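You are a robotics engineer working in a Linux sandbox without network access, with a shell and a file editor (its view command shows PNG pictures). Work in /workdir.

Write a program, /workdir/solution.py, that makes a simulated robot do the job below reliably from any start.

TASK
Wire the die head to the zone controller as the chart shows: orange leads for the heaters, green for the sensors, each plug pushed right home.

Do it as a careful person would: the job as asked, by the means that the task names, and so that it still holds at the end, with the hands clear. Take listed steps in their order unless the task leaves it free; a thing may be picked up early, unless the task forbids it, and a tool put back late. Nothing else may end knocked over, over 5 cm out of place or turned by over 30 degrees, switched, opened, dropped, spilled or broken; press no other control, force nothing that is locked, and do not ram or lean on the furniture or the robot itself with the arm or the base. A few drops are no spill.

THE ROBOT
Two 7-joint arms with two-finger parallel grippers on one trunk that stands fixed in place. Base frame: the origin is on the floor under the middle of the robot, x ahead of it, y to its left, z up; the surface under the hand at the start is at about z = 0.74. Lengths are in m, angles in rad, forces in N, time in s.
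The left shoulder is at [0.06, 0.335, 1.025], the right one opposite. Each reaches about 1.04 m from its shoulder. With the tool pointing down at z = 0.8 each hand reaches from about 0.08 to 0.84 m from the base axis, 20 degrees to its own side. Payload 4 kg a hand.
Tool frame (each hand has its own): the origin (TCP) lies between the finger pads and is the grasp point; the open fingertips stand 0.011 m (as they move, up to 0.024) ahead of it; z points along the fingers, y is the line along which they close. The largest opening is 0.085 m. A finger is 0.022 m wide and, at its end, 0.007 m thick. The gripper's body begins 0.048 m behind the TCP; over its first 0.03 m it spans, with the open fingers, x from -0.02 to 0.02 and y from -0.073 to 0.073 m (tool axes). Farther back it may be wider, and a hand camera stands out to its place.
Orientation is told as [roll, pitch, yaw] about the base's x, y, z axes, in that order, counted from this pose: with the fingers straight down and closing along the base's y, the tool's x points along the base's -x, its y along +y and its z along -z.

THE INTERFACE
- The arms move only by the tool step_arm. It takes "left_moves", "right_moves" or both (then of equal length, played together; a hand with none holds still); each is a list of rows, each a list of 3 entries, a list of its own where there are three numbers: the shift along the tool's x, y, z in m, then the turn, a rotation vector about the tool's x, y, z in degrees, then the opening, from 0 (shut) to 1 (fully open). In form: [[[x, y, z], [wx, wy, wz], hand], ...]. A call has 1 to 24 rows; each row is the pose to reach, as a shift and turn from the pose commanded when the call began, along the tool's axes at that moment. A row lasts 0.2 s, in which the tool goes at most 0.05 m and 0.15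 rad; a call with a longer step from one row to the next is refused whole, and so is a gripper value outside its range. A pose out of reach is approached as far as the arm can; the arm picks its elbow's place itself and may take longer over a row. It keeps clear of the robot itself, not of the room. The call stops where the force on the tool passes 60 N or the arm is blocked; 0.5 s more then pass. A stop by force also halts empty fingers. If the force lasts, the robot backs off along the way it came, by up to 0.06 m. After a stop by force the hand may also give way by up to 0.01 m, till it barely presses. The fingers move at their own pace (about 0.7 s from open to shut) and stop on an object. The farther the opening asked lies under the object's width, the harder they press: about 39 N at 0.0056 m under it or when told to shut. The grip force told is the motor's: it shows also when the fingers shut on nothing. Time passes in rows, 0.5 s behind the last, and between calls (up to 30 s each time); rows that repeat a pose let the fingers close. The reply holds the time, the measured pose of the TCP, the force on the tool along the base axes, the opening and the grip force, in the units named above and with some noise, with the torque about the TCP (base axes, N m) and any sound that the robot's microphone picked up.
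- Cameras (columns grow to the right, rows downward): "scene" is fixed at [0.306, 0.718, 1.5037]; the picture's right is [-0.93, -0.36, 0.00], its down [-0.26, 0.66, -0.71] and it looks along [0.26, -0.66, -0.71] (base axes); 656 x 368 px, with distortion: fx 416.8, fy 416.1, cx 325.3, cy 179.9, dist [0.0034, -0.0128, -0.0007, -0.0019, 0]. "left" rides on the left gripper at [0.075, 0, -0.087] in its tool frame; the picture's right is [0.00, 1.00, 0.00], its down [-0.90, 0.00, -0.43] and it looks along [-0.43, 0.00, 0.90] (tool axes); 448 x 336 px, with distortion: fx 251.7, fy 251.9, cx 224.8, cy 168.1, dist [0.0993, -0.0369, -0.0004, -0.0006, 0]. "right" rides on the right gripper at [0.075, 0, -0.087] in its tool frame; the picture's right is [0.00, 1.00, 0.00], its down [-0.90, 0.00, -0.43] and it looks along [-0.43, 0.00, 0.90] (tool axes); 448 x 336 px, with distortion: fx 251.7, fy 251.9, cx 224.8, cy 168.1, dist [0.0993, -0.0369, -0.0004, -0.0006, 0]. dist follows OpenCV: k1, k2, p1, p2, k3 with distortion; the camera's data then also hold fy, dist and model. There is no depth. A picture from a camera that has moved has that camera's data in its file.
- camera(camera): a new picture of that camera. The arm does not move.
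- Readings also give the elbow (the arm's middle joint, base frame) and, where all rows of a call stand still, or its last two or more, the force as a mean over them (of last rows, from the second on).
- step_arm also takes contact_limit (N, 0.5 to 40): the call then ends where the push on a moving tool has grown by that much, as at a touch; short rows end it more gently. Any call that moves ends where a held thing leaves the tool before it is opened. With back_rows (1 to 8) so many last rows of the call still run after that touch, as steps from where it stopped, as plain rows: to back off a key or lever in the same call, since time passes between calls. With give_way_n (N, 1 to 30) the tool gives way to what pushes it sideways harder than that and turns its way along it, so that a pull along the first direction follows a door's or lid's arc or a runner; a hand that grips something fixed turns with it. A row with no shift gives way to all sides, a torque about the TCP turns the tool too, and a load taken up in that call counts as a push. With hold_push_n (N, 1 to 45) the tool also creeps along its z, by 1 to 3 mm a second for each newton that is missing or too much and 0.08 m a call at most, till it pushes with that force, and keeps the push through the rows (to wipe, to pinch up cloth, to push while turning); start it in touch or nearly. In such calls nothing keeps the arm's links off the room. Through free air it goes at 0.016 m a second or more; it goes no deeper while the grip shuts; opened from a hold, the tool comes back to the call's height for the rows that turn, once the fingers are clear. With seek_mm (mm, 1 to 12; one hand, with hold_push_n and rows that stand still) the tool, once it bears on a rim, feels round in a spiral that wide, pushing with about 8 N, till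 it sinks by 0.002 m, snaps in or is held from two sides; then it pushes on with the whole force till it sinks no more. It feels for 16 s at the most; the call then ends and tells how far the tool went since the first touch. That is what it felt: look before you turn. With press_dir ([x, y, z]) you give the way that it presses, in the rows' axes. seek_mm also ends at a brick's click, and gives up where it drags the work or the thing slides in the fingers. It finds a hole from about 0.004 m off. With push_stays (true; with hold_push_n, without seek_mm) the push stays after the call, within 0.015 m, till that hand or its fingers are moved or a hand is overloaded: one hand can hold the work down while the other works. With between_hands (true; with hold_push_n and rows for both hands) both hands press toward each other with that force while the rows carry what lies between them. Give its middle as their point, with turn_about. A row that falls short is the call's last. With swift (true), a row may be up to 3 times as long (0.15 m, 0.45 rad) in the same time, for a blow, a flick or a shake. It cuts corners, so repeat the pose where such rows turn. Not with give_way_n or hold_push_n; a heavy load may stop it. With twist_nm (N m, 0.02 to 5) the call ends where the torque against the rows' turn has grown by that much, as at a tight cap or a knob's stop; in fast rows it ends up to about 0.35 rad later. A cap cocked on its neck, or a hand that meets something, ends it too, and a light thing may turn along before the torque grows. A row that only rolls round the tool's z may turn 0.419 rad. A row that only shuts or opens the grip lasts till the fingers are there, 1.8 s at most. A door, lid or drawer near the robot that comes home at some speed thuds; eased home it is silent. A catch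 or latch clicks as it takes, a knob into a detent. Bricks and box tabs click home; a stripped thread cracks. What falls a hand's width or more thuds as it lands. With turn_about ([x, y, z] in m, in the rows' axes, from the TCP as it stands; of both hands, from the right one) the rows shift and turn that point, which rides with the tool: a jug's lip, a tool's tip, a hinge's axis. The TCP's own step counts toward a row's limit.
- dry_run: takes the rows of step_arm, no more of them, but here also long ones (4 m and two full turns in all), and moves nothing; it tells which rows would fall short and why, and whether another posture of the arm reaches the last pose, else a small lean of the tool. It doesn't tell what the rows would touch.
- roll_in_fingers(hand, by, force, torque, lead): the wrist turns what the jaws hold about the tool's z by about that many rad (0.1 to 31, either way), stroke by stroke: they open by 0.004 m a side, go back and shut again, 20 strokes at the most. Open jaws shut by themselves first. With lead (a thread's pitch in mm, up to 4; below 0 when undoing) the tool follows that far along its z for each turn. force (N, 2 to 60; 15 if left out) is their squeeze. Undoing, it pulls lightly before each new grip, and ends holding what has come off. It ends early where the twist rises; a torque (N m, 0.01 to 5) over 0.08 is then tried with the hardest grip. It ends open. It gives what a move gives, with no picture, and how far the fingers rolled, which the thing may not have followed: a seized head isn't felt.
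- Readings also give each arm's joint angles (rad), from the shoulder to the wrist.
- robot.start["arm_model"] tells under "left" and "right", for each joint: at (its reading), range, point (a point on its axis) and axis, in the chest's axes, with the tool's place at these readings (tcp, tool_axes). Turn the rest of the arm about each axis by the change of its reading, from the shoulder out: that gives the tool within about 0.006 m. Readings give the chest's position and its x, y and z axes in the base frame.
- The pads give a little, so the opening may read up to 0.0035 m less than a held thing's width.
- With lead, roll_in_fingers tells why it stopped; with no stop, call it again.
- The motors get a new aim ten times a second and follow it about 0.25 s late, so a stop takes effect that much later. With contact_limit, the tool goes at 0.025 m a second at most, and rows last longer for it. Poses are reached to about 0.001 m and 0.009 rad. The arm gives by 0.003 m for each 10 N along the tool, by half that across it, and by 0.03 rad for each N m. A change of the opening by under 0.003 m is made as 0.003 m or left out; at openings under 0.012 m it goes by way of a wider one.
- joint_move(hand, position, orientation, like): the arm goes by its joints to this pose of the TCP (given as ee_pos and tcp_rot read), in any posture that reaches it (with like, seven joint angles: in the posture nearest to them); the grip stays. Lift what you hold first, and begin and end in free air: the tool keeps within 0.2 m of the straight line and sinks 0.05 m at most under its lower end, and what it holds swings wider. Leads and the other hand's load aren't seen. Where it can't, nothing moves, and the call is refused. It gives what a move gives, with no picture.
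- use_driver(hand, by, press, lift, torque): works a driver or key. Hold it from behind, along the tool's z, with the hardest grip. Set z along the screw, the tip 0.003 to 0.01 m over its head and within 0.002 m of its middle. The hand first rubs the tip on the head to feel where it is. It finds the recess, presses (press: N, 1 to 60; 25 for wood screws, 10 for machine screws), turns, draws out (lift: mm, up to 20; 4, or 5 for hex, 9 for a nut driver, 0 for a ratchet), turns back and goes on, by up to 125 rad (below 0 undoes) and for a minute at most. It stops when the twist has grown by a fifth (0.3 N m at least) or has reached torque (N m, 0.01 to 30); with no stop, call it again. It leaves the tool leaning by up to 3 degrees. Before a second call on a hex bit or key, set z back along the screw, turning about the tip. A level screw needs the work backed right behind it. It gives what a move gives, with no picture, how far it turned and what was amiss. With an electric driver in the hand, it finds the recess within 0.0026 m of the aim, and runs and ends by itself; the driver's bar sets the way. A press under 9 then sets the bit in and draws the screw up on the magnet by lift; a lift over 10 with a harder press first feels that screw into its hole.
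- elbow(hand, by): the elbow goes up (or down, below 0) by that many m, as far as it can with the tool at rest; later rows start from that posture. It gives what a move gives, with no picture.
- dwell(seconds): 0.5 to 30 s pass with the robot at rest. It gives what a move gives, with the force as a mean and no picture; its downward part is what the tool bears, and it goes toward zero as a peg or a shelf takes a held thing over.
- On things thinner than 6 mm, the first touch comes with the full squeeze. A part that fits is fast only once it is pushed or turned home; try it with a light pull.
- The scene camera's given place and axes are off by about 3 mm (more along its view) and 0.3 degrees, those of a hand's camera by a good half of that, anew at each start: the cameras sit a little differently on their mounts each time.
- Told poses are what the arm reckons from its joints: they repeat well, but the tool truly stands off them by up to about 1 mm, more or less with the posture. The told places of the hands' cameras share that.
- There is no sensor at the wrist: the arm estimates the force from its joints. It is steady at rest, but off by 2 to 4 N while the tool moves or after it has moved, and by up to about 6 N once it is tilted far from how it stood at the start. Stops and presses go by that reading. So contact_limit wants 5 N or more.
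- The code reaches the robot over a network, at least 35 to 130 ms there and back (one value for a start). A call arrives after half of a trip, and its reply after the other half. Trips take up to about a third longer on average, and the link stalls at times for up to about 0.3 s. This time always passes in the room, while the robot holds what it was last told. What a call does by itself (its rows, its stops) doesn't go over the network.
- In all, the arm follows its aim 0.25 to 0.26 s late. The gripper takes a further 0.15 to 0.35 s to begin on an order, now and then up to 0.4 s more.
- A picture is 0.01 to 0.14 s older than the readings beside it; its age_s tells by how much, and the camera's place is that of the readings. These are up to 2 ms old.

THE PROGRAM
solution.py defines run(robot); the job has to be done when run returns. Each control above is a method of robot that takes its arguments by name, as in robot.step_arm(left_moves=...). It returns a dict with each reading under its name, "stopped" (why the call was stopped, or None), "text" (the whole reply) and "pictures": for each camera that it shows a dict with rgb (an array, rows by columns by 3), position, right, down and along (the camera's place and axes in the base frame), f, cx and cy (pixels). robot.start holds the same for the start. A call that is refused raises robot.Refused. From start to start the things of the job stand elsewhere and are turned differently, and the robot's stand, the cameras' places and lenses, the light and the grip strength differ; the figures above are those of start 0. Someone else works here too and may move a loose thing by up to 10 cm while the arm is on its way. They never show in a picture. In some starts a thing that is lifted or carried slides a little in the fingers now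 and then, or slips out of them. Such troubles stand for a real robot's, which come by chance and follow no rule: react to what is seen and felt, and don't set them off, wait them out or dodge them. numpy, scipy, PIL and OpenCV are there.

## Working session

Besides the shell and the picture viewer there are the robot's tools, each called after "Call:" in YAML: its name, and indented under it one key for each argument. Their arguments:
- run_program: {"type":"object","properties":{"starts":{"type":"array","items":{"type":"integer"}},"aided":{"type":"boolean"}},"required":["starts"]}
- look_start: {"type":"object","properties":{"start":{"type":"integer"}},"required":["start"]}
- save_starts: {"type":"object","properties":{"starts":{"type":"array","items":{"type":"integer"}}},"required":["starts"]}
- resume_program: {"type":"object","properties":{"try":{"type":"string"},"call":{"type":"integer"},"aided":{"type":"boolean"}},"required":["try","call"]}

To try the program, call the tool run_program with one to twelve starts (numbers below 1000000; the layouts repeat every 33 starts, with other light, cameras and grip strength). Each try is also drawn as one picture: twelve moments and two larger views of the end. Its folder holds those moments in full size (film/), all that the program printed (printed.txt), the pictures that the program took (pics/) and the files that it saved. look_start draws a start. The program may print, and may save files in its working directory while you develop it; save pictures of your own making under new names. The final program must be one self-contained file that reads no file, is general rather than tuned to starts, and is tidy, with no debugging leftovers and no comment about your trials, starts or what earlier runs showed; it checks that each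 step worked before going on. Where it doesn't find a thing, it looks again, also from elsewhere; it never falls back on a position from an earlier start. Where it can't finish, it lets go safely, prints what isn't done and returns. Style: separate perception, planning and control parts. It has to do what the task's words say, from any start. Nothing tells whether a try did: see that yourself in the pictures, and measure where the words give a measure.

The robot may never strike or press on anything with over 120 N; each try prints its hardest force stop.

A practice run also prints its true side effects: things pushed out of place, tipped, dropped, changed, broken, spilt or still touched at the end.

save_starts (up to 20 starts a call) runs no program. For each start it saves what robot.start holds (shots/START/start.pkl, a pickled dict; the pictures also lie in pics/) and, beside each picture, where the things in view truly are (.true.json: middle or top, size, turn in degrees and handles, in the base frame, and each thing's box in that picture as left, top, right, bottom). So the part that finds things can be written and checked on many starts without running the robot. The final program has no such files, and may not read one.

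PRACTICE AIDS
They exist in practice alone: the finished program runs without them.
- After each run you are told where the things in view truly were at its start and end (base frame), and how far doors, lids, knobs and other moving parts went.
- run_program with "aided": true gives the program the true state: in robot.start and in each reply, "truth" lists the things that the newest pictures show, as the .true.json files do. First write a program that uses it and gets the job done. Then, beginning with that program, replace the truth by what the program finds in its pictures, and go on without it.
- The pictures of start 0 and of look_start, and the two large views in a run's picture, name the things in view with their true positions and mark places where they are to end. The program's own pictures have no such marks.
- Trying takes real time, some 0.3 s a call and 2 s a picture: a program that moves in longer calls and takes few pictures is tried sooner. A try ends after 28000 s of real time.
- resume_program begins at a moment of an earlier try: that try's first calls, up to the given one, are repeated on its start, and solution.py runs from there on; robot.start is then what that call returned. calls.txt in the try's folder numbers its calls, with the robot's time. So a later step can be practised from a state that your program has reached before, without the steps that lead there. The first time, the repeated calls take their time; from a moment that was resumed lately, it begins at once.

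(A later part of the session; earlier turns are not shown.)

```bash
cd /workdir && cat dev/src/70_arms.py dev/src/75_handle.py dev/src/80_job.py
```

```text
# ----------------------------------------------------------------------------------------------------------------------
# Control: the arms
# ----------------------------------------------------------------------------------------------------------------------

class Arms:
    """Moves the hands along tool poses, keeps the latest readings and takes pictures."""

    MOST_ROWS = 24
    TURN_PER_ROW = 0.13
    PLAIN_POSTURE = [-0.5, 0.4, -0.9, 1.6, 0.4, 1.3, 2.6]
    # With the wrist bent this way, the last joint has room to turn the tool far to either side.
    WORK_POSTURE = [-0.5, 0.4, -0.9, 1.6, 0.4 - np.pi, -1.3, 2.6 - np.pi]

    def __init__(self, robot):
        self.robot, self.reading = robot, robot.start
        self.asked_opening = dict.fromkeys(HANDS, FULL_OPENING)
        self.mount_errors = dict.fromkeys(HANDS, np.zeros(6))

    def tool(self, hand):
        axes = Rotation.from_euler("xyz", self.reading[hand + "_tcp_rot"]).as_matrix() @ TOOL_DOWN
        return Pose(np.array(self.reading[hand + "_ee_pos"]), axes)

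    def opening(self, hand):
        return self.reading[hand + "_width"]

    def look(self, hand):
        picture = self.robot.camera(camera=hand)["pictures"][hand]
        return View(picture, hand, self.tool(hand), self.opening(hand), self.mount_errors[hand])

    def rows(self, hand, path):
        start = self.tool(hand)
        return [[start.to_local(pose.position).tolist(),
                 Rotation.from_matrix(start.axes.T @ pose.axes).as_rotvec(degrees=True).tolist(),
                 self.asked_opening[hand] / FULL_OPENING] for pose in path]

    def step(self, paths, **options):
        """Plays one pose a row, for each hand that has a path. Tells whether nothing stopped the arms."""
        moves = {hand + "_moves": self.rows(hand, path) for hand, path in paths.items()}
        self.reading = self.robot.step_arm(**moves, **options)
        if "out of reach" in self.reading["text"]: debug("  ~", [l[:5] + l[54:] for l in self.reading["text"].split("\n") if "out of reach" in l])  #DBG
        return not self.reading["stopped"]

    def move(self, stops, pace=0.045, **options):
        """Takes each hand through its stops on straight lines, at `pace` a row. Tells whether they got there."""
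        paths = {}
        for hand, poses in stops.items():
            paths[hand] = []
            for start, end in zip([self.tool(hand), *poses], poses):
                count = int(max(start.distance(end) / pace, start.angle(end) / self.TURN_PER_ROW)) + 1
                paths[hand] += [start.toward(end, row / count) for row in range(1, count + 1)]
        length = max(map(len, paths.values())) + 1
        paths = {hand: path + [path[-1]] * (length - len(path)) for hand, path in paths.items()}
        for first in range(0, length, self.MOST_ROWS):
            part = {hand: path[first:first + self.MOST_ROWS] for hand, path in paths.items()}
            if not self.step(part, **options) or not all(self.is_at(hand, path[-1]) for hand, path in part.items()):
                return False
        return True

    def feel(self, hand, stops, limit=9.0):
        """Moves slowly and stops at a touch. Tells whether the hand got through all its stops."""
        return all(self.move({hand: [stop]}, 0.005, contact_limit=limit)
                   for stop in stops if self.tool(hand).distance(stop) > 0.001)

    def press(self, hand, direction, force, **options):
        """Pushes with this force along a direction. Tells whether something was heard to snap home."""
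        tool = self.tool(hand)
        self.step({hand: [tool] * 8}, hold_push_n=force, press_dir=(direction @ tool.axes).tolist(), **options)
        return any(sound in str(self.reading.get("heard")) for sound in ("snap", "click"))

    def is_at(self, hand, pose):
        return self.tool(hand).distance(pose) < 0.004 and self.tool(hand).angle(pose) < 0.02

    def can_reach(self, hand, stops):
        reply = self.robot.dry_run(**{hand + "_moves": self.rows(hand, stops)})
        if "fall short" in reply["text"]: debug("dry", reply["text"])  #DBG
        return "fall short" not in reply["text"]

    def set_opening(self, hand, opening):
        """Opens or shuts the fingers with the tool at rest, and waits until they stand still."""
        self.asked_opening[hand] = opening
        for _ in range(4):
            before = self.opening(hand)
            self.step({hand: [self.tool(hand)]})
            if abs(self.opening(hand) - before) < 0.0006 or abs(self.opening(hand) - opening) < 0.0015:
                break

    def in_work_posture(self, hand):
        angles = self.reading[hand + "_joint angles"]
        return abs(angles[0]) < 1.7 and angles[4] < 0 and angles[5] < 0

    def take_work_posture(self, hand):
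        """Changes the arm's posture in free air, in two goes where it finds no way in one."""
        for postures in ([self.WORK_POSTURE], [self.PLAIN_POSTURE, self.WORK_POSTURE]):
            for place in ([0.42, 0.3, 1.1], [0.38, 0.42, 1.06], [0.46, 0.2, 1.12], [0.5, 0.4, 1.15]):
                for posture in postures:
                    if self.in_work_posture(hand):
                        return
                    try:
                        self.reading = self.robot.joint_move(hand=hand, orientation=[0.0, 0.0, 0.0], like=posture,
                                                             position=[place[0], SIDE[hand] * place[1], place[2]])
                        debug("posture", hand, place, posture[5], self.reading[hand + "_joint angles"])  #DBG
                    except self.robot.Refused as refusal:
                        debug("refused", hand, place, posture[5], refusal, self.reading[hand + "_joint angles"])  #DBG
                        break


# ----------------------------------------------------------------------------------------------------------------------
# Control: handling a plug
# ----------------------------------------------------------------------------------------------------------------------

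class Handling:
    """One hand's work on one plug. `held` is the plug's pose in the tool's frame."""

    FIRM_PUSH, HARDEST_PUSH = 36.0, 45.0

    def __init__(self, arms, bench, hand, plug):
        self.arms, self.bench, self.hand, self.plug = arms, bench, hand, plug
        self.held = None

    @property
    def tool(self):
        return self.arms.tool(self.hand)

    def go(self, *stops, pace=0.045):
        return self.arms.move({self.hand: list(stops)}, pace)

    def look(self):
        view = self.arms.look(self.hand)
        for panel in self.bench.panels:
            for index in range(SOCKET_COUNT):
                view.cover(socket_plate(panel.socket(index)))
        return view

    def tool_for(self, pose):
        return pose.times(self.held.inverse())

    def carry_out(self, move):
        """Makes the move. Tells whether it worked; either way the hand ends empty and clear of the table."""
        if not self.aim(move) or not self.take(move):
            return False
        if move.socket:
            done = self.bring(move.grip, move.socket) and self.insert(move.socket)
        else:
            done = self.shift(move)
        if not done:
            self.put_back(move.grip)
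        return done

    def aim(self, move):
        """Looks at the plug from close by and sets the grip right. Tells whether it still lies as planned for."""
        plug, over = self.plug, move.grip.tool.backed(0.09)
        self.arms.asked_opening[self.hand] = move.grip.width + SPARE_OPENING
        if not self.go(over.shifted(0.07 * UP), over):
            return False
        if move.grip.is_on_cord:
            return True
        view = self.arms.look(self.hand)
        note("aim", [plug.kind, plug.pose])  #DBG
        self.bench.hide_fixtures(view)
        found = find_lying_plugs([view], self.bench.table_z, [plug], lambda kind, place: kind is plug.kind
                                 and np.linalg.norm(place - plug.pose.position) < 0.03)
        debug("aim", [(round(f.misfit, 2), round(f.pose.distance(plug.pose) * 1000, 1), round(np.degrees(f.pose.angle(plug.pose))), versus(plug.kind, f.pose)) for f in found])  #DBG
        for sighting in found:
            if sighting.pose.distance(plug.pose) < 0.012 and sighting.pose.angle(plug.pose) < 0.3:
                move.grip.tool = carried(move.grip.tool, plug.pose, sighting.pose)
                plug.pose = sighting.pose
                return True
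        return False

    def take(self, move):
        """Slides in round the plug or its cord and shuts. Backs out again unless it is well held."""
        arms, hand, grip = self.arms, self.hand, move.grip
        above, near, entry, across, bottom = grip.way_in()
        if self.go(above, near) and arms.feel(hand, [entry, across]):
            arms.feel(hand, [bottom])
        debug("down", (self.tool.position - bottom.position) * 1000, arms.reading[hand + "_joint angles"])  #DBG
        if self.tool.distance(bottom) < 0.0045:
            arms.set_opening(hand, 0.0)
            debug("shut", arms.opening(hand))  #DBG
            if self.is_holding(grip.width) and (not move.socket or self.note_hold()):
                return True
            arms.set_opening(hand, grip.width + SPARE_OPENING)
        if self.tool.position[2] < entry.position[2] + 0.003:
            self.go(self.tool.shifted((entry.position[2] - self.tool.position[2]) * UP), entry, pace=0.015)
        self.go(self.tool.backed(0.12))
        return False

    def is_holding(self, width):
        return -0.0041 < self.arms.opening(self.hand) - width < 0.002

    def note_hold(self):
        """Works out how the plug sits now that the fingers have centred it. Tells whether the camera agrees."""
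        tool = self.tool
        self.held = Pose(tool.to_local(self.plug.pose.position) * (1, 0, 1), tool.axes.T @ turned(tool.yaw + np.pi))
        return self.check_hold()

    def check_hold(self):
        """Tells whether the plug still sits straight in the fingers, and notes how far it has slid."""
        if not self.is_holding(2 * self.plug.kind.half_width):
            return False
        held = fit_held_plug(self.look(), self.plug.kind, self.held)
        note("held", [self.plug.kind, self.held])  #DBG
        if held is None or not -0.002 < -held.inverse().position[0] < 0.012:
            return False
        self.held = held
        return True

    def bring(self, grip, socket):
        """Carries the plug to just in front of its socket."""
        way_out = grip.way_out()
        stops = carrying_stops(self.bench, way_out[-1], self.tool_for(socket.plug_pose(0.035)))
        return (self.go(*way_out, pace=0.015) and self.go(*stops, pace=0.035) and self.check_hold()
                and self.go(self.tool_for(socket.plug_pose(0.022)).shifted(0.02 * UP), pace=0.025)
                and self.arms.feel(self.hand, [self.tool_for(socket.plug_pose(0.018))], limit=12.0))

    def insert(self, socket):
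        """Feels for the holes and pushes the plug home. Lets go, and tells so, only once the socket holds it."""
        start, inward = self.tool_for(socket.plug_pose(0.018)), socket.pose.axes[:, 0]
        for spiral in (5, 10):
            if self.tool.distance(start) > 0.0006:
                self.go(start, pace=0.01)
            socket.has_snapped = self.arms.press(self.hand, inward, self.FIRM_PUSH, seek_mm=spiral)
            debug("seek", spiral, socket.plug_pose().to_local(self.tool.times(self.held).position) * 1000)  #DBG
            if not socket.has_snapped and self.has_entered(socket):
                socket.has_snapped = self.arms.press(self.hand, inward, self.HARDEST_PUSH)
                debug("push", socket.plug_pose().to_local(self.tool.times(self.held).position) * 1000)  #DBG
            if socket.has_snapped or self.has_entered(socket) and self.check_hold() and self.has_entered(socket):
                way_out = socket.way_out(self.tool.times(self.held))
                socket.plug, self.plug.socket, self.plug.pose = self.plug, socket, socket.plug_pose()
                self.let_go()
                if not socket.has_snapped:
                    self.push_home(socket, way_out, self.tool.axes)
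                self.withdraw()
                return True
        self.go(start, pace=0.01)
        return False

    def has_entered(self, socket):
        return socket.way_out(self.tool.times(self.held)) < 0.008

    def push_home(self, socket, way_out, axes):
        """With the open fingers near a plug that stands out of its socket, grips it anew and pushes it in."""
        kind, lean = socket.kind, np.arccos(-axes[2, 2])
        if self.arms.feel(self.hand, [body_pinch(kind, socket.plug_pose(way_out + 0.002), lean)]):
            self.arms.set_opening(self.hand, 0.0)
            if self.is_holding(2 * kind.half_width):
                socket.has_snapped |= self.arms.press(self.hand, socket.pose.axes[:, 0], self.HARDEST_PUSH)
            self.let_go()
        socket.extra_pushes += 1
        debug("push home", socket.name, socket.has_snapped, self.arms.opening(self.hand))  #DBG

    def push_again(self, socket, way_out, lean):
        """Comes down on a plug that is in its socket, but not right home, and pushes it in."""
        tool = body_pinch(socket.kind, socket.plug_pose(way_out + 0.002), lean)
        self.arms.asked_opening[self.hand] = 2 * socket.kind.half_width + 0.012
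        self.go(tool.backed(0.14), tool.backed(0.03))
        self.push_home(socket, way_out, tool.axes)
        self.withdraw()

    def shift(self, move):
        """Takes the plug to a better place. One that is held by its cord is drawn straight on the way down."""
        way_out = move.grip.way_out()
        landing = move.end
        if move.grip.is_on_cord:
            landing = landing.shifted(0.04 * self.bench.middle.axes[:, 0])
            stops = [landing.shifted(0.04 * UP), landing.shifted(0.008 * UP), move.end.shifted(0.008 * UP)]
        else:
            stops = [*carrying_stops(self.bench, way_out[-1], landing), landing.shifted(0.02 * UP)]
        if not (self.go(*way_out, pace=0.015) and self.go(*stops, pace=0.025)):
            return False
        self.plug.pose = carried(self.plug.pose, move.grip.tool, move.end)
        self.plug.times_shifted += 1
        self.put_down(move.end)
        return True

    def put_back(self, grip):
        """Lays down what the fingers still hold where they came down for it."""
        spot = grip.tool.shifted(grip.entry * (1, 1, 0))
        if self.arms.opening(self.hand) > 0.001:
            stops = carrying_stops(self.bench, self.tool, spot)
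            self.go(*(stops if self.tool.distance(spot) > 0.07 else []), spot.backed(0.025), pace=0.03)
            self.put_down(spot)
        else:
            self.withdraw()

    def put_down(self, tool):
        self.arms.feel(self.hand, [tool.shifted(0.0005 * UP)])
        self.let_go()
        self.withdraw()

    def let_go(self):
        self.arms.set_opening(self.hand, self.arms.opening(self.hand) + 0.012)

    def withdraw(self):
        self.go(self.tool.backed(0.06), self.tool.backed(0.06).shifted(0.07 * UP), pace=0.025)


# ----------------------------------------------------------------------------------------------------------------------
# The job
# ----------------------------------------------------------------------------------------------------------------------

class Job:
    MOST_MOVES = 45
    # Tool poses as (x, y, z, yaw, lean), angles in degrees: in the base frame for the first look, else in a panel's.
    FIRST_LOOKS = [(0.48, 0.18, 0.95, 0, 28), (0.4, 0.22, 1.05, 0, 20), (0.4, 0.35, 1.0, -15, 25), (0.55, 0.2, 1.05, 0, 25)]
    PANEL_LOOKS = [(-0.12, 0.0, 0.11, 0, 42), (-0.09, 0.05, 0.07, -28, 20), (-0.09, -0.05, 0.07, 28, 20),
                   (-0.05, 0.0, 0.1, 0, 8)]
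    LABEL_LOOKS = [(-0.14, 0.0, 0.12, 0, 45), (-0.11, 0.0, 0.09, 0, 45)]
    CHART_LOOKS = [(-0.04, 0.0, 0.35, 0, 52), (-0.01, 0.03, 0.33, 0, 55), (-0.08, -0.04, 0.32, 0, 58)]
    # Places of the left camera as (x, y, z, lean) from the middle of the panels. The last of the usual ones is also
    # where a hand waits.
    USUAL_STATIONS = [(-0.27, 0.14, 0.33, 2), (-0.15, 0.27, 0.29, -12), (-0.27, 0.42, 0.33, 12)]
    EXTRA_STATIONS = [(-0.16, 0.48, 0.25, 12), (-0.17, 0.14, 0.22, 5), (-0.27, 0.3, 0.26, -20), USUAL_STATIONS[-1]]

    def __init__(self, robot):
        self.arms = Arms(robot)
        self.bench = None

    def run(self):
        self.get_bearings()
        for _ in range(self.MOST_MOVES):
            self.survey()
            if all(socket.plug for socket in self.bench.sockets):
                if self.inspect():
                    return
            else:
                self.make_a_move()
        raise Trouble("the plugs could not all be pushed home")

    def look_from(self, stops):
        self.arms.asked_opening = dict.fromkeys(HANDS, FULL_OPENING)
        self.arms.move(stops)
        return [self.arms.look(hand) for hand in stops]

    def look_at(self, panels, x, y, z, yaw, lean):
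        pose = Pose(np.array([x, y, z]), tool_axes(np.radians(yaw), np.radians(lean)))
        return self.look_from({hand: [panel.pose.times(pose)] for hand, panel in zip(HANDS, panels)})

    def get_bearings(self):
        panels, label_views = self.locate_panels()
        self.bench = Bench(panels, self.consult_chart(panels, label_views))
        note("calib", [self.arms.mount_errors, [p.pose for p in panels]])  #DBG
        self.arms.move({hand: [Pose(np.array([0.38, SIDE[hand] * 0.42, 1.06]), TOOL_DOWN)] for hand in HANDS})

    def locate_panels(self):
        """The two panels, and a view of the labels on each. Also sets the hand cameras' mounting right."""
        for x, y, z, yaw, lean in self.FIRST_LOOKS:
            views = self.look_from({hand: [Pose(np.array([x, side * y, z]),
                                                tool_axes(side * np.radians(yaw), np.radians(lean)))]
                                    for hand, side in SIDE.items()})
            panels = find_panels(views)
            if panels:
                close_views = [view for place in self.PANEL_LOOKS for view in self.look_at(panels, *place)]
                mount_errors = calibrate(views + close_views, panels)
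                if mount_errors:
                    self.arms.mount_errors = mount_errors
                    return panels, close_views[:2]
        raise Trouble("the sockets of the controller and the die head were not found")

    def consult_chart(self, panels, label_views):
        for chart_place, label_place in zip(self.CHART_LOOKS, [None, *self.LABEL_LOOKS]):
            if label_place:
                label_views = self.look_at(panels, *label_place)
            self.arms.move({"right": [Pose(np.array([0.38, -0.42, 1.06]), TOOL_DOWN)]})
            chart = read_chart(*self.look_at(panels[:1], *chart_place), label_views, panels)
            if chart:
                return chart
        raise Trouble("the chart could not be read")

    def survey(self):
        """Brings the bench up to date, looking from more places where a plug is missed."""
        bench, views = self.bench, []
        for hand in HANDS:
            self.arms.take_work_posture(hand)
        for stations in (self.USUAL_STATIONS, self.EXTRA_STATIONS):
            new = [view for stops in survey_stations(bench, stations) for view in self.look_from(stops)]
            if not views:
                bench.check_sockets(new)
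            for view in new:
                bench.hide_fixtures(view)
            views += new
            if bench.track_plugs(views):
                break
        bench.track_cords(views)
        bench.pair_plugs()
        note("survey", [len(views), [[p.kind, p.pose, bench.sockets.index(p.socket) if p.socket else None, p.cord, p.is_seen, bench.plugs.index(p.partner) if p.partner else None] for p in bench.plugs], [bench.cords[k].astype(np.float32) for k in KINDS]])  #DBG
        if len(views) > 6: debug("EXTRA survey", len(bench.plugs), [bench.plugs.index(p) for p in bench.loose_plugs() if not p.is_seen])  #DBG

    def make_a_move(self):
        """Makes the best of the planned moves that the arm can reach."""
        for move in plan_moves(self.bench)[:12]:
            way_out = move.grip.way_out()
            stops = [move.grip.tool.backed(0.09).shifted(0.07 * UP), move.grip.way_in()[2], move.grip.tool,
                     *carrying_stops(self.bench, way_out[-1], move.end.shifted(-0.035 * self.bench.middle.axes[:, 0])),
                     move.end]
            debug("== plug", self.bench.plugs.index(move.plug), move.plug.kind.name, self.bench.middle.to_local(move.plug.pose.position)[:2].round(3), round(np.degrees(move.plug.pose.yaw)), "->", self.bench.sockets.index(move.socket) if move.socket else self.bench.middle.to_local(move.end.position)[:2].round(3), move.hand, "lean", round(np.degrees(np.arccos(-move.grip.tool.axes[2, 2]))), "entry", (turned(-move.grip.tool.yaw - np.pi) @ move.grip.entry * 1000).round(), "CORD" * move.grip.is_on_cord, "risk %.2f cost %.2f" % (move.grip.risk, move.cost))  #DBG
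            if self.arms.can_reach(move.hand, stops):
                note("move", [self.bench.plugs.index(move.plug), move.hand, move.grip.tool, move.grip.entry, move.end])  #DBG
                if not Handling(self.arms, self.bench, move.hand, move.plug).carry_out(move):
                    debug("FAILED")  #DBG
                    move.plug.failed_grips.append(move.grip)
                return
        raise Trouble("no way was found to take any of the remaining plugs")

    def inspect(self):
        """Looks down on all plugs and pushes in those that may not be right home. Tells whether all were."""
        bench = self.bench
        above = camera_at([-0.09, 0.0, 0.2], np.radians(15))
        views = self.look_from({hand: [panel.pose.times(above)] for hand, panel in zip(HANDS, bench.panels)})
        note("inspect", None)  #DBG
        self.arms.move(survey_stations(bench, self.USUAL_STATIONS)[-1])
        all_home = True
        for index, socket in enumerate(bench.sockets):
            way_out = seated_way_out(views[index // SOCKET_COUNT], socket)
            looks_home = way_out is not None and way_out < 0.002
            if socket.extra_pushes < 3 and not (looks_home and (socket.has_snapped or socket.extra_pushes > 1)):
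                all_home = False
                hand, lean = easiest_push(socket)
                Handling(self.arms, bench, hand, socket.plug).push_again(socket, max(way_out or 0.0, 0.0), lean)
                self.arms.move(survey_stations(bench, self.USUAL_STATIONS)[-1])
        return all_home


def run(robot):
    robot = Spy(robot)  #DBG
    job = Job(robot)
    try:
        job.run()
    except Trouble as trouble:
        print("Not finished:", trouble)
    except Exception:  #DBG
        debug(traceback.format_exc()); print(traceback.format_exc()[-300:])  #DBG
    finally:  #DBG
        dump()  #DBG
        print("seated", sum(s.plug is not None for s in job.bench.sockets), "snapped", sum(s.has_snapped for s in job.bench.sockets), "fails", sum(len(p.failed_grips) for p in job.bench.plugs), "shifts", sum(p.times_shifted for p in job.bench.plugs))  #DBG
```

```bash
cd /workdir && cat dev/src/20_panels.py dev/src/25_chart.py dev/src/30_plugs.py dev/src/40_cords.py
```

```text
# ----------------------------------------------------------------------------------------------------------------------
# Perception: the socket panels
# ----------------------------------------------------------------------------------------------------------------------

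@dataclass(eq=False)
class Panel:
    """The front of a box. Its frame lies in the middle of the row of sockets, with x into the box."""
    pose: Pose

    def socket(self, index):
        return self.pose.times(Pose(np.array([0.0, socket_offset(index), 0.0]), np.eye(3)))

    def corners(self):
        return self.pose.to_base((np.array(list(itertools.product((0, 1), (-0.5, 0.5), (0, 1)))) * BOX_SIZE
                                  - SOCKET_HEIGHT * UP))

    def surface(self):
        """Points all over the front, the sides and the top of the box."""
        shares = np.stack(np.meshgrid(*[np.linspace(0, 1, int(size / 0.007)) for size in BOX_SIZE]), -1).reshape(-1, 3)
        x, y, z = shares.T
        outer = shares[(x == 0) | (y == 0) | (y == 1) | (z == 1)]
        return self.pose.to_base((outer - (0, 0.5, 0)) * BOX_SIZE - SOCKET_HEIGHT * UP)


def socket_offset(index):
    return ((SOCKET_COUNT - 1) / 2 - index) * SOCKET_PITCH


def socket_kind(index):
    return KINDS[index % 2]


def socket_plate(pose):
    """The corners of the coloured square round a socket."""
    return pose.to_base(list(itertools.product([0.0], (-0.019, 0.019), (-0.018, 0.018))))


def find_panels(views):
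    """The two rows of alternating orange and green sockets, roughly placed, the left one first; or None."""
    step = 0.003
    xs, ys = np.arange(0.40, 0.90, step), np.arange(-0.70, 0.70, step)
    grid = plane_grid((ROUGH_TABLE_Z + SOCKET_HEIGHT) * UP, heading(0), heading(np.pi / 2), xs, ys)
    maps = [{kind: cv2.GaussianBlur(colour_share(view.sample(view.warmth, grid), kind), (0, 0), 0.007 / step)
             for kind in KINDS} for view in views]
    best, best_yaw = np.zeros(grid.shape[:2]), np.zeros(grid.shape[:2])
    for yaw in np.radians(np.arange(-30, 30.1, 1.5)):
        shares = []
        for index in range(SOCKET_COUNT):
            shift = heading(yaw + np.pi / 2) * socket_offset(index) / step
            move = np.array([[1, 0, -shift[0]], [0, 1, -shift[1]]])
            shares.append([cv2.warpAffine(colours[socket_kind(index)], move, (len(xs), len(ys))) for colours in maps])
        score = (np.min(shares, axis=0) + np.mean(shares, axis=0)).max(axis=0) / 2
        best_yaw[score > best] = yaw
        best = np.maximum(best, score)
    panels = []
    for _ in range(2):
        cell = np.unravel_index(best.argmax(), best.shape)
        if best[cell] < 0.45:
            return None
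        panels.append(Panel(Pose(grid[cell], turned(best_yaw[cell]))))
        best[np.abs(ys - grid[cell][1]) < 0.9 * BOX_SIZE[1]] = 0
    return sorted(panels, key=lambda panel: -panel.pose.position[1])


def find_socket(view, socket, kind):
    """The pixel at the middle of a socket that lies near the given pose, or None where it isn't in full view."""
    step = 0.0004
    ticks = np.arange(-75, 76) * step
    grid = plane_grid(socket.position, socket.axes[:, 1], socket.axes[:, 2], ticks, ticks)
    brightness = np.log(view.sample(view.rgb[..., 0 if kind is HEATER else 1], grid) + 6.0).astype(np.float32)
    colour = colour_share(view.sample(view.warmth, grid), kind)
    across, upward = np.meshgrid(ticks[45:-45], ticks[45:-45])
    off_hole = np.min([np.hypot(across - pin, upward) for pin in kind.pins], axis=0) - kind.pin_radius
    pattern = np.clip(off_hole / 0.0012, 0, 1).astype(np.float32)
    likeness = cv2.matchTemplate(brightness, pattern, cv2.TM_CCOEFF_NORMED)
    surround = cv2.matchTemplate(colour.astype(np.float32), pattern / pattern.sum(), cv2.TM_CCORR)
    likeness[surround < 0.75] = 0
    row, column = np.unravel_index(likeness[1:-1, 1:-1].argmax(), np.array(likeness.shape) - 2) + np.ones(2, int)
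    if likeness[row - 1:row + 2, column - 1:column + 2].min() < 0.4:
        return None
    place = (grid[row + 30, column + 30]
             + step * peak_offset(*likeness[row, column - 1:column + 2]) * socket.axes[:, 1]
             + step * peak_offset(*likeness[row - 1:row + 2, column]) * socket.axes[:, 2])
    return view.project(place) if view.sees(grid[row:row + 61:10, column:column + 61:10]).all() else None


def calibrate(views, panels):
    """Fits the panels' poses and the hand cameras' mounting errors to the sockets seen in all views.

    Moves the panels, corrects the views and returns the mounting errors by hand, or None if too little is seen.
    """
    scale = np.r_[np.full(3, 0.0018), np.full(3, 0.0035)]

    def unpack(values):
        for number, panel in enumerate(panels):
            panel.pose = Pose(np.r_[values[3 * number:3 * number + 2], values[6]], turned(values[3 * number + 2]))
        mounts = dict(zip(HANDS, values[7:].reshape(2, 6) * scale))
        for view in views:
            view.correct(mounts[view.hand])
        return mounts

    def misses(values, sightings):
        unpack(values)
        places = {panel: panel.pose.to_base([[0, socket_offset(index), 0] for index in range(SOCKET_COUNT)])
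                  for panel in panels}
        errors = [(view.project(places[panel][index]) - pixel) / 0.4 for view, panel, index, pixel in sightings]
        return np.r_[np.ravel(errors), values[7:], (values[6] - ROUGH_TABLE_Z - SOCKET_HEIGHT) / 0.002]

    values = np.r_[np.ravel([[*panel.pose.position[:2], panel.pose.yaw] for panel in panels]),
                   panels[0].pose.position[2], np.zeros(12)]
    for loss in ("soft_l1", "cauchy", "cauchy"):
        sightings = [(view, panel, index, pixel) for view in views for panel in panels for index in range(SOCKET_COUNT)
                     if view.sees(panel.socket(index).position)
                     and (pixel := find_socket(view, panel.socket(index), socket_kind(index))) is not None]
        if min(sum(sighting[1] is panel for sighting in sightings) for panel in panels) < 5:
            return None
        fit = least_squares(misses, values, args=(sightings,), loss=loss, f_scale=2.0, x_scale="jac")
        values = fit.x
    debug("calib", len(sightings), np.sqrt(np.mean(fit.fun[:-13] ** 2)) * 0.4, np.abs(fit.fun[:-13]).max() * 0.4, values[:7], (values[7:].reshape(2, 6) * scale * 1000).round(1).tolist())  #DBG
    return unpack(values) if np.median(np.abs(fit.fun[:-13])) < 2.5 else None


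# ----------------------------------------------------------------------------------------------------------------------
# Perception: the chart
# ----------------------------------------------------------------------------------------------------------------------

def panel_labels(view, panel):
    """The word over each pair of sockets, as a grey picture cut to its ink."""
    labels = []
    for index in range(0, SOCKET_COUNT, 2):
        middle = panel.socket(index).toward(panel.socket(index + 1), 0.5)
        grid = plane_grid(middle.position, -middle.axes[:, 1], -UP,
                          np.arange(-0.04, 0.04, 0.0005), np.arange(-0.055, -0.028, 0.0005))
        grey = view.sample(view.grey, grid).astype(np.float32)
        left, top, width, height = cv2.boundingRect((grey < np.percentile(grey, [5, 80]).mean()).astype(np.uint8))
        labels.append(grey[max(top - 2, 0):top + height + 2, max(left - 2, 0):left + width + 2])
    return labels


def chart_rows(view, controller):
    """For each pair of an orange and a green bar on the chart, grey pictures of what is written at its two ends."""
    board = controller.pose.times(Pose(np.array([0.2, 0.0, 0.23]), turned(pitch=-0.26)))
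    grid = plane_grid(board.position, -board.axes[:, 1], -board.axes[:, 2],
                      np.arange(-0.35, 0.35, 0.001), np.arange(-0.25, 0.2, 0.001))
    grey, warmth = view.sample(view.grey, grid).astype(np.float32), view.sample(view.warmth, grid)
    bars = {}
    for kind in KINDS:
        mask = cv2.morphologyEx((colour_share(warmth, kind) > 0.4).astype(np.uint8), cv2.MORPH_OPEN, np.ones((1, 41)))
        bars[kind] = [np.array([left, left + width, top + height / 2])
                      for left, top, width, height, _ in cv2.connectedComponentsWithStats(mask)[2][1:]
                      if width > 70 and height < 0.15 * width]
    rows = []
    for orange, green in itertools.product(bars[HEATER], bars[SENSOR]):
        left, right, level = (orange + green) / 2
        length = right - left
        if np.abs(orange - green).max() < 0.17 * length:
            rows.append([cv2.getRectSubPix(grey, (int(0.9 * length), int(0.36 * length)), (column, level))
                         for column in (left - 0.42 * length, right + 0.42 * length)])
    return rows


def word_likeness(label, cell):
    """How well a label's word matches what is written in a cell of the chart, at any size; 1 at best."""
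    best = 0.0
    for share, stretch in itertools.product(np.arange(0.28, 0.7, 0.015), (0.9, 0.95, 1.0, 1.05, 1.1)):
        height = round(share * cell.shape[0])
        width = round(stretch * share * cell.shape[0] * label.shape[1] / label.shape[0])
        if 4 < width <= cell.shape[1]:
            pattern = cv2.resize(label, (width, height), interpolation=cv2.INTER_AREA)
            best = max(best, cv2.matchTemplate(cell, pattern, cv2.TM_CCOEFF_NORMED).max())
    return best


def read_chart(chart_view, label_views, panels):
    """The chart's rows as (pair of sockets on the left panel, pair on the right one); None if it is not legible."""
    rows = chart_rows(chart_view, panels[0])
    if len(rows) != SOCKET_COUNT // 2:
        return None
    columns = []
    for view, panel, cells in zip(label_views, panels, zip(*rows)):
        likeness = np.array([[word_likeness(label, cell) for label in panel_labels(view, panel)] for cell in cells])
        matched = {order: likeness[range(len(rows)), order] for order in itertools.permutations(range(len(rows)))}
        best, second = sorted(matched, key=lambda order: -matched[order].sum())[:2]
        debug("chart", best, matched[best], matched[best].sum() - matched[second].sum())  #DBG
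        if matched[best].min() < 0.7 or matched[best].sum() - matched[second].sum() < 0.015:
            return None
        columns.append(best)
    return list(zip(*columns))


# ----------------------------------------------------------------------------------------------------------------------
# Perception: plugs
# ----------------------------------------------------------------------------------------------------------------------

@dataclass(eq=False)
class Sighting:
    """A plug as seen in a picture. `misfit` is near 0 where the picture shows just its outline."""
    kind: Kind
    pose: Pose
    misfit: float
    pixel_size: float

    def is_at(self, kind, place):
        return kind is self.kind and np.linalg.norm(place - self.pose.position) < 0.016


class PlugPatch:
    """The part of a view round one plug, for comparing with the plug's outline at trial poses."""

    def __init__(self, view, kind, place):
        self.view, self.kind = view, kind
        self.pixel_size = view.pose.to_local(place)[2] / view.focal[0]
        reach = int(0.034 / self.pixel_size)
        self.stride = max(1, reach // 22)
        ticks = np.arange(-reach, reach + 1, self.stride)
        pixels = np.round(view.project(place)).astype(int) + np.stack(np.meshgrid(ticks, ticks), -1).reshape(-1, 2)
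        pixels = pixels[np.all((pixels >= 0) & (pixels < view.grey.shape[::-1]), axis=1)]
        self.pixels = pixels[view.clear[pixels[:, 1], pixels[:, 0]] > 0.5]
        at = self.pixels[:, 1], self.pixels[:, 0]
        self.colour = colour_share(view.warmth[at], kind)
        self.uncovered = np.maximum(1.0 - 0.8 * view.tinged[kind.other][at], self.colour)
        self.brightness = np.percentile(np.r_[view.grey[at], 0], 70) + 1.0

    def outline_misses(self, pose):
        """Each pixel's difference from a plug's body at this pose, and the share of the body that is in view."""
        corners = cv2.convexHull(self.view.project(pose.to_base(plug_body(self.kind))).astype(np.float32))[:, 0]
        edges = np.roll(corners, -1, axis=0) - corners
        inward = edges[:, ::-1] * (-1, 1) / (np.linalg.norm(edges, axis=1, keepdims=True) + 1e-9)
        depth = (self.pixels @ inward.T - np.sum(corners * inward, axis=1)).min(axis=1)
        on_body = np.clip(0.7 + depth / (1.0 + self.stride), 0.0, 1.0)
        near = np.clip(2.0 + depth * self.pixel_size / 0.003, 0.0, 1.0)
        area = cv2.contourArea(corners) / self.stride ** 2
        return near * self.uncovered * (self.colour - on_body) / np.sqrt(area), on_body.sum() / area

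    def tail_misfit(self, pose):
        """From 0 to 1, how little the view shows of a black boot behind the plug and of a cord that leaves it."""
        view, kind = self.view, self.kind
        boot = pose.to_base(np.outer(kind.half_length + np.array([0.003, 0.005, 0.007]), [-1, 0, 0])) + 0.002 * UP
        cord = pose.to_base([-kind.tail_length, 0, 0]) - np.array(
            [np.outer(np.linspace(0.004, 0.022, 7), heading(pose.yaw + bend)) for bend in np.linspace(-0.4, 0.4, 9)])
        pale = np.clip(2.5 * view.sample(view.grey, boot) / self.brightness - 1.0, 0.0, 1.0)
        bare = 1.0 - colour_share(view.sample(view.warmth, cord), kind)
        return (np.where(view.sees(boot), pale, 0.5).mean() + np.where(view.sees(cord), bare, 0.5).mean(1).min()) / 2

    def outline_misfit(self, pose):
        return float(np.sum(self.outline_misses(pose)[0] ** 2))

    def misfit(self, pose):
        misses, in_view = self.outline_misses(pose)
        return misses @ misses + max(0.0, 0.9 - in_view) + 0.4 * self.tail_misfit(pose)

    def fit(self, pose_of, spreads, stiffness=0.01):
        """The sighting at the best fitting pose_of(changes), where the changes are of about the given spreads."""
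        def misses(changes):
            return np.r_[self.outline_misses(pose_of(changes * spreads))[0], stiffness * changes]

        def slopes(changes):
            return np.transpose([(misses(changes + step) - misses(changes - step)) / 0.1
                                 for step in 0.05 * np.eye(len(spreads))])

        changes = least_squares(misses, np.zeros(len(spreads)), slopes, xtol=1e-2, ftol=1e-2, max_nfev=12).x
        pose = pose_of(changes * spreads)
        return Sighting(self.kind, pose, self.misfit(pose), self.pixel_size)


def lying_pose(kind, place, yaw, table_z, on_edge=False):
    height = kind.half_width if on_edge else kind.half_height
    return Pose(np.r_[place[:2], table_z + height], turned(yaw, roll=np.pi / 2 * on_edge))


def is_on_edge(pose):
    return abs(pose.axes[2, 1]) > 0.7


def refit_lying_plug(patch, guess):
    """The best fitting plug that lies on the table much as guessed."""
    return patch.fit(lambda change: Pose(guess.position + np.r_[change[:2], 0.0], turned(change[2]) @ guess.axes),
                     np.array([0.004, 0.004, 0.25]))


def fit_lying_plug(view, kind, place, table_z):
    """The best fitting plug that lies on the table near this place, whichever way it points."""
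    patch = PlugPatch(view, kind, place)
    guesses = [lying_pose(kind, place, yaw, table_z, on_edge)
               for on_edge in ([False] if kind.is_round else [False, True]) for yaw in np.radians(range(0, 360, 15))]
    guesses.sort(key=lambda guess: patch.misfit(guess) + 0.15 * is_on_edge(guess))
    return min((refit_lying_plug(patch, guess) for guess in guesses[:4]),
               key=lambda sighting: sighting.misfit + 0.15 * is_on_edge(sighting.pose))


def colour_blobs(view, kind, height):
    """Places at this height where the view shows a patch of a lead's colour that is thicker than a cord."""
    mask = (colour_share(view.warmth, kind) * view.clear > 0.5).astype(np.uint8)
    thickness = cv2.GaussianBlur(cv2.distanceTransform(mask, cv2.DIST_L2, 5), (0, 0), 1.5)
    rows, columns = np.nonzero((thickness > 1.5) & (thickness == ndimage.maximum_filter(thickness, 5)))
    if not len(rows):
        return []
    rays = view.rays(np.c_[columns, rows].astype(float))
    depths = (height - view.pose.position[2]) / np.minimum(rays[:, 2], -1e-3)
    radii = thickness[rows, columns] * depths / view.focal[0]
    places = []
    for index in np.argsort(-radii):
        place = view.pose.position + depths[index] * rays[index]
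        if (0.0045 < radii[index] < 0.02 and depths[index] < 0.8
                and all(np.linalg.norm(place - other) > 0.014 for other in places)):
            places.append(place)
    return places


def find_lying_plugs(views, table_z, expected, is_wanted):
    """The plugs that lie on the table in these views, each from the view that shows it best.

    The expected plugs get the benefit of the doubt where a cord hides them in part.
    """
    rated = []
    for plug, view in itertools.product(expected, views):
        if view.sees(plug.pose.position):
            guess = lying_pose(plug.kind, plug.pose.position, plug.pose.yaw, table_z, is_on_edge(plug.pose))
            sighting = refit_lying_plug(PlugPatch(view, plug.kind, guess.position), guess)
            rated.append((sighting.misfit - 0.08, sighting))
    blobs = [(view, kind, place) for view in views for kind in KINDS
             for place in colour_blobs(view, kind, table_z + kind.half_height) if is_wanted(kind, place)]
    for view, kind, place in sorted(blobs, key=lambda blob: np.linalg.norm(blob[2] - blob[0].pose.position)):
        if not any(seen.misfit < 0.12 and seen.is_at(kind, place) for _, seen in rated):
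            sighting = fit_lying_plug(view, kind, place, table_z)
            rated.append((sighting.misfit + 0.15 * is_on_edge(sighting.pose), sighting))
    found = []
    for rating, sighting in sorted(rated, key=lambda entry: entry[0] + 40 * entry[1].pixel_size):
        if rating < 0.45 and not any(other.is_at(sighting.kind, sighting.pose.position) for other in found):
            found.append(sighting)
    return found


def fit_held_plug(view, kind, held):
    """A plug's pose in the tool's frame, near the expected one; None if it is gone or sits crooked."""
    expected = view.tool.times(held)
    patch = PlugPatch(view, kind, expected.position)
    pose = patch.fit(lambda change: expected.times(Pose(np.array([change[0], 0.0, 0.0]), turned(change[1]))),
                     np.array([0.005, 0.05]), stiffness=0.02).pose
    debug("held", (expected.to_local(pose.position)[0] * 1000).round(1), np.degrees(pose.angle(expected)).round(1), patch.outline_misfit(pose), versus(kind, expected))  #DBG
    if patch.outline_misfit(pose) > 0.3 or pose.angle(expected) > 0.09:
        return None
    return view.tool.inverse().times(Pose(pose.position, expected.axes))


# ----------------------------------------------------------------------------------------------------------------------
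# Perception: cords
# ----------------------------------------------------------------------------------------------------------------------

def find_cords(views, origin):
    """For each kind, the points above the table that have its colour in all views. `origin` lies on the table."""
    ticks = np.arange(-0.36, 0.1, 0.003), np.arange(-0.6, 0.6, 0.003), np.arange(0.002, 0.085, 0.003)
    cells = np.indices([len(tick) for tick in ticks]).reshape(3, -1).T
    points = origin.to_base(np.stack([tick[index] for tick, index in zip(ticks, cells.T)], axis=1))
    for view in views:
        empty = view.sample((view.clear > 0.5) * (1.0 - np.maximum(*view.tinged.values())), points) > 0.85
        cells, points = cells[~empty], points[~empty]
    pixels = [view.project(points) for view in views]
    seen = np.array([sample_at(view.clear, at) > 0.99 for view, at in zip(views, pixels)])
    cords = {}
    for kind in KINDS:
        colour = seen * np.array([sample_at(cv2.GaussianBlur(colour_share(view.warmth, kind), (0, 0), 1.0), at)
                                  for view, at in zip(views, pixels)])
        enough = (colour > 0.2).sum(axis=0) >= np.clip(seen.sum(axis=0), 2, 3)
        strength = np.zeros([len(tick) for tick in ticks], np.float32)
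        strength[tuple(cells.T)] = enough * colour.sum(axis=0) / np.maximum(seen.sum(axis=0), 1)
        strongest = ndimage.maximum_filter(strength, (3, 3, 7))
        cords[kind] = points[enough & (strength[tuple(cells.T)] > 0.85 * strongest[tuple(cells.T)])]
    return cords


def trace_cord(points, kind, pose, step=0.008):
    """The line of points that a cord follows from the boot of the plug at this pose, as far as it is seen."""
    line, direction, gaps = [pose.to_base([-kind.tail_length, 0.0, 0.0])], -pose.axes[:, 0], 0
    while gaps < 4 and len(line) * step < CORD_LENGTH:
        ahead = line[-1] + step * direction
        distances = np.linalg.norm((points - ahead) * (1.0, 1.0, 0.6), axis=1)
        near = distances < 0.006 + 0.002 * gaps
        gaps = 0 if near.any() else gaps + 1
        if near.any():
            offset = np.average(points[near] - ahead, axis=0, weights=np.exp(-(distances[near] / 0.005) ** 2))
            offset -= (offset @ direction) * direction
            ahead, direction = ahead + offset, direction + 0.5 * offset / step
            direction /= np.linalg.norm(direction)
        line.append(ahead)
    return np.array(line[:len(line) - gaps])


def pairing_doubt(first, second):
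    """Near 0 where two plugs lie side by side and their cords run into each other; up to 3 where nothing fits."""
    along, across, _ = np.abs(first.pose.to_local(second.pose.position))
    apart = along / 0.05 + across / 0.3 + first.pose.angle(second.pose) / 0.5
    loose_ends = [np.linalg.norm(other.cord - plug.cord[-1], axis=1).min()
                  for plug, other in ((first, second), (second, first))]
    return min(apart, 1.5) + min(sum(loose_ends) / 0.15, 1.5)
```

```bash
cd /workdir && cat dev/lib.py dev/build.py; cat /tmp/d.sh /tmp/c.py /tmp/mos.py /tmp/t1.py; ls runs/009_start14 runs/009_start14/film | head -40
```

```text
import sys; sys.path.insert(0,'/workdir/dev')
import build
open('/tmp/soldbg.py','w').write(build.source())
sys.path.insert(0,'/tmp')
from soldbg import *
from sheet import sheet
import pickle
def tool_of(st,c): return Pose(np.array(st[c+'_ee_pos']),Rotation.from_euler('xyz',st[c+'_tcp_rot']).as_matrix()@TOOL_DOWN)
def mkview(pic,c,st,m=np.zeros(6)): return View(pic,c,tool_of(st,c),st[c+'_width'],m)
def load5(s):
    L=pickle.load(open(f'/workdir/runs/005_start{s}/log.pkl','rb'))
    return [mkview(r['pictures'][c],c,r['state']) for c,r in L],L
def tplugs(truth):
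    out=[]
    for t in truth:
        if t['name'].endswith('plug'):
            k=HEATER if 'orange' in t['name'] else SENSOR
            out.append((k,np.array(t['centre']),np.radians(t['yaw']+90),t))
    return out
def draw_plug(im,v,g,z,off=(0,0)):
    for part,col in zip([plug_body(g.kind),np.array([[-0.0138,0,0],[-0.0243,0,0]])],[(255,255,0),(0,255,255),(255,0,255)]):
        h=cv2.convexHull((((v.project(g.pose.to_base(part))-off+0.5)*z-0.5)*8).astype(np.int32))
        cv2.polylines(im,[h],True,col,1,cv2.LINE_AA,3)
def crop_plug(v,g,z=None,size=220,chan=None):
    c=v.project(g.pose.position); r=int(0.04/g.pixel_size); z=size/(2*r)
    off=np.round(c).astype(int)-r
    src=v.rgb if chan is None else np.dstack([chan*255]*3)
    src=cv2.copyMakeBorder(src.astype(np.float32),400,400,400,400,cv2.BORDER_CONSTANT)
    im=np.clip(cv2.resize(src[off[1]+400:off[1]+400+2*r,off[0]+400:off[0]+400+2*r],(size,size),interpolation=cv2.INTER_LINEAR),0,255).astype(np.uint8)
    draw_plug(im,v,g,z,off)
    cv2.putText(im,'%.2f %.0f'%(g.misfit,np.degrees(wrapped(g.pose.yaw))),(3,14),0,0.5,(255,60,60),1)
    return im
from PIL import Image
def unplain(x):
    if isinstance(x,tuple) and x and isinstance(x[0],str) and x[0]=='pose': return Pose(x[1],x[2])
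    if isinstance(x,str) and x in('heater','sensor'): return HEATER if x=='heater' else SENSOR
    if isinstance(x,(list,tuple)): return [unplain(y) for y in x]
    if isinstance(x,dict): return {k:unplain(y) for k,y in x.items()}
    return x
class Run:
    def __init__(s,name):
        s.dir='/workdir/runs/'+name; d=pickle.load(open(s.dir+'/log.pkl','rb'))
        s.log=d['log']; s.notes=[(n,t,unplain(pickle.loads(b))) for n,t,b in d['notes']]
        s.state={}; st=None; s.reply={}
        for n,name,kw,e in s.log:
            if 'left_ee_pos' in e: st=e
            s.state[n]=st; s.reply[n]=e
        c=s.tagged('calib'); s.mounts=c[0][1][0] if c else dict.fromkeys(HANDS,np.zeros(6))
        s.panels=[Panel(p) for p in c[0][1][1]] if c else None
        s.cams=[n for n,name,kw,e in s.log if name=='camera']
    def tagged(s,tag): return [(n,d) for n,t,d in s.notes if t==tag]
    def rgb(s,n):
        import glob
        fs=sorted((f for f in glob.glob(s.dir+'/pics/*.png') if not f.split('/')[-1].startswith('000_')),key=lambda f:int(f.split('/')[-1].split('_')[0]))
        assert len(fs)==len(s.cams)
        return np.array(Image.open(fs[s.cams.index(n)]).convert('RGB'))
    def view(s,n):
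        (c,p),=s.reply[n]['pictures'].items()
        return mkview(dict(p,rgb=s.rgb(n)),c,s.state[n],s.mounts[c])
    def truth(s,n): return s.reply[n]['truth']
def mosaic(views,mid,step=0.0015,z=0.745,x0=-0.38,x1=0.1,yw=0.56):
    g=plane_grid(np.r_[mid[:2],z],-heading(np.pi/2),-heading(0),np.arange(-yw,yw,step),np.arange(-x1,-x0,step))
    best=np.full(g.shape[:2],9.);out=np.zeros(g.shape,np.uint8)
    for v in views:
        d=np.linalg.norm(g-v.pose.position,axis=-1)+9*(~v.sees(g))
        im=np.dstack([v.sample(v.rgb[...,k],g) for k in range(3)])
        out[d<best]=im[d<best]; best=np.minimum(best,d)
    return out
import glob,sys
def source(dbg=True):
    out=[]
    for f in sorted(glob.glob('/workdir/dev/src/*.py')):
        if 'dbg' in f and not dbg: continue
        for l in open(f):
            if '#DBG' in l and not dbg: continue
            out.append(l)
    return ''.join(out).rstrip()+'\n'
if __name__=='__main__':
    s=source('clean' not in sys.argv)
    compile(s,'solution.py','exec')
    open('/workdir/solution.py','w').write(s); print(len(s.split('\n')),'lines')
#!/bin/bash
# condensed log
grep -v "posture\|pair\|chart\|calib" /workdir/runs/$1/dbg.txt | sed -e 's/; the commanded pose is now the measured one//' -e 's/stopped in row [0-9]* ([a-z]* hand): //' -e 's/it sank and bears again, or is held from two sides/sank/' -e 's/np.float[0-9]*//g' -e 's/truth-est//' -e 's/ \+/ /g' -e 's/^\[[0-9]* \(#[0-9]*\)\]/\1/' -e 's/\(\.[0-9]\)[0-9][0-9][0-9]\([] ]\)/\1\2/g'
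import sys; sys.path.insert(0,'/workdir/dev')
from lib import *
r=Run(sys.argv[1]); A=list(map(int,sys.argv[2:]))
for a,b in zip(A[::2],A[1::2]):
  print('--')
  for n,name,kw,e in r.log:
    if a<=n<=b:
        if name!='step_arm': print(n,name); continue
        h='left' if 'left_moves' in kw else 'right'; m=kw[h+'_moves']
        p=r.state[n-1]; t0=tool_of(p,h); want=t0.times(Pose(np.array(m[-1][0]),Rotation.from_rotvec(m[-1][1],degrees=True).as_matrix())); t1=tool_of(e,h)
        print(n,'%.1f'%e['t'],h[0],len(m),{k:v for k,v in kw.items() if 'moves' not in k and k!='press_dir'},np.round(t1.position,4),'err',np.round((t1.position-want.position)*1000,1),'%.3f'%t1.angle(want),'F',e[h+'_force'],'w',e[h+'_width'],e.get('heard') or '',(e['stopped'] or '')[:50], e[h+'_joint angles'] if t1.angle(want)>0.02 else '')
import sys; sys.path.insert(0,'/workdir/dev')
from lib import *
R=Run(sys.argv[1]); mid=R.panels[0].pose.toward(R.panels[1].pose,.5).position
S=R.tagged('survey'); want=list(map(int,sys.argv[2].split(','))) if len(sys.argv)>2 else [n for n,d in S]
step=float(sys.argv[3]) if len(sys.argv)>3 else 0.0018
ims=[]; yw=0.54; x1=0.1
def px(p): p=np.atleast_2d(p); return np.c_[(yw-(p[:,1]-mid[1]))/step,(x1-(p[:,0]-mid[0]))/step]
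for w in want:
    n,d=min(S,key=lambda s:abs(s[0]-w))
    cams=[c for c in R.cams if c<=n][-d[0]:]
    im=mosaic([R.view(c) for c in cams[:6]],mid,step,x0=-0.35,x1=x1,yw=yw)
    ov=np.full_like(im,40)
    for k,pts in enumerate(d[2]):
        o=np.argsort(pts[:,2]); q=px(pts[o]).astype(int); ok=(q[:,0]>=0)&(q[:,0]<im.shape[1]-1)&(q[:,1]>=0)&(q[:,1]<im.shape[0]-1)
        col=cv2.applyColorMap((np.clip((pts[o,2]-0.74)/0.08,0,1)*225+30).astype(np.uint8)[:,None],cv2.COLORMAP_TURBO)[:,0,::-1] if len(pts) else np.zeros((0,3))
        for dx in(0,1):
            for dy in (0,1): ov[q[ok,1]+dy,q[ok,0]+dx]=col[ok]
    for i,(kind,pose,sock,cord,seen,partner) in enumerate(d[1]):
        h=cv2.convexHull(px(pose.to_base(np.r_[plug_body(kind),[[0.026,0,0]]])).astype(np.int32))
        cv2.polylines(ov,[h],True,(255,0,0) if not seen and sock is None else (255,150,0) if kind is HEATER else (0,255,0),1)
        cv2.putText(ov,str(i),tuple(px(pose.position)[0].astype(int)+(6,-6)),0,.4,(255,255,255))
        if sock is None and cord is not None: cv2.polylines(ov,[px(cord).astype(np.int32)],False,(255,255,255),1)
    cv2.putText(im,str(n),(3,14),0,.5,(255,255,0)); ims.append(np.hstack([im,ov]))
Image.fromarray(np.vstack(ims)).save('/workdir/v/a.png')
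import sys; sys.path.insert(0,'/workdir/dev')
from lib import *
import time
for s in map(int,sys.argv[1:]):
    r=Run('008_start%d'%s)
    b=Bench(r.panels,[(0,1),(1,0),(2,2)])
    V=[r.view(n) for n in r.cams[-6:]]
    for v in V: b.hide_fixtures(v)
    t=time.time(); ok=b.track_plugs(V); t1=time.time(); b.track_cords(V); t2=time.time(); b.pair_plugs(); M=plan_moves(b); t3=time.time()
    print(s,ok,len(b.plugs),[len(c) for c in b.cords.values()],'t %.1f %.1f %.1f'%(t1-t,t2-t1,t3-t2))
    for m in M[:3]: print(b.plugs.index(m.plug),m.hand,m.socket and m.socket.name,m.grip.entry,round(m.grip.risk,2),round(m.cost,2))
runs/009_start14:
calls.txt
dbg.txt
film
film.png
log.pkl
pics
printed.txt
solution.py

runs/009_start14/film:
00_0s.png
01_52s.png
02_88s.png
03_132s.png
04_186s.png
05_263s.png
06_365s.png
07_505s.png
08_701s.png
09_829s.png
10_969s.png
11_1082s.png
```

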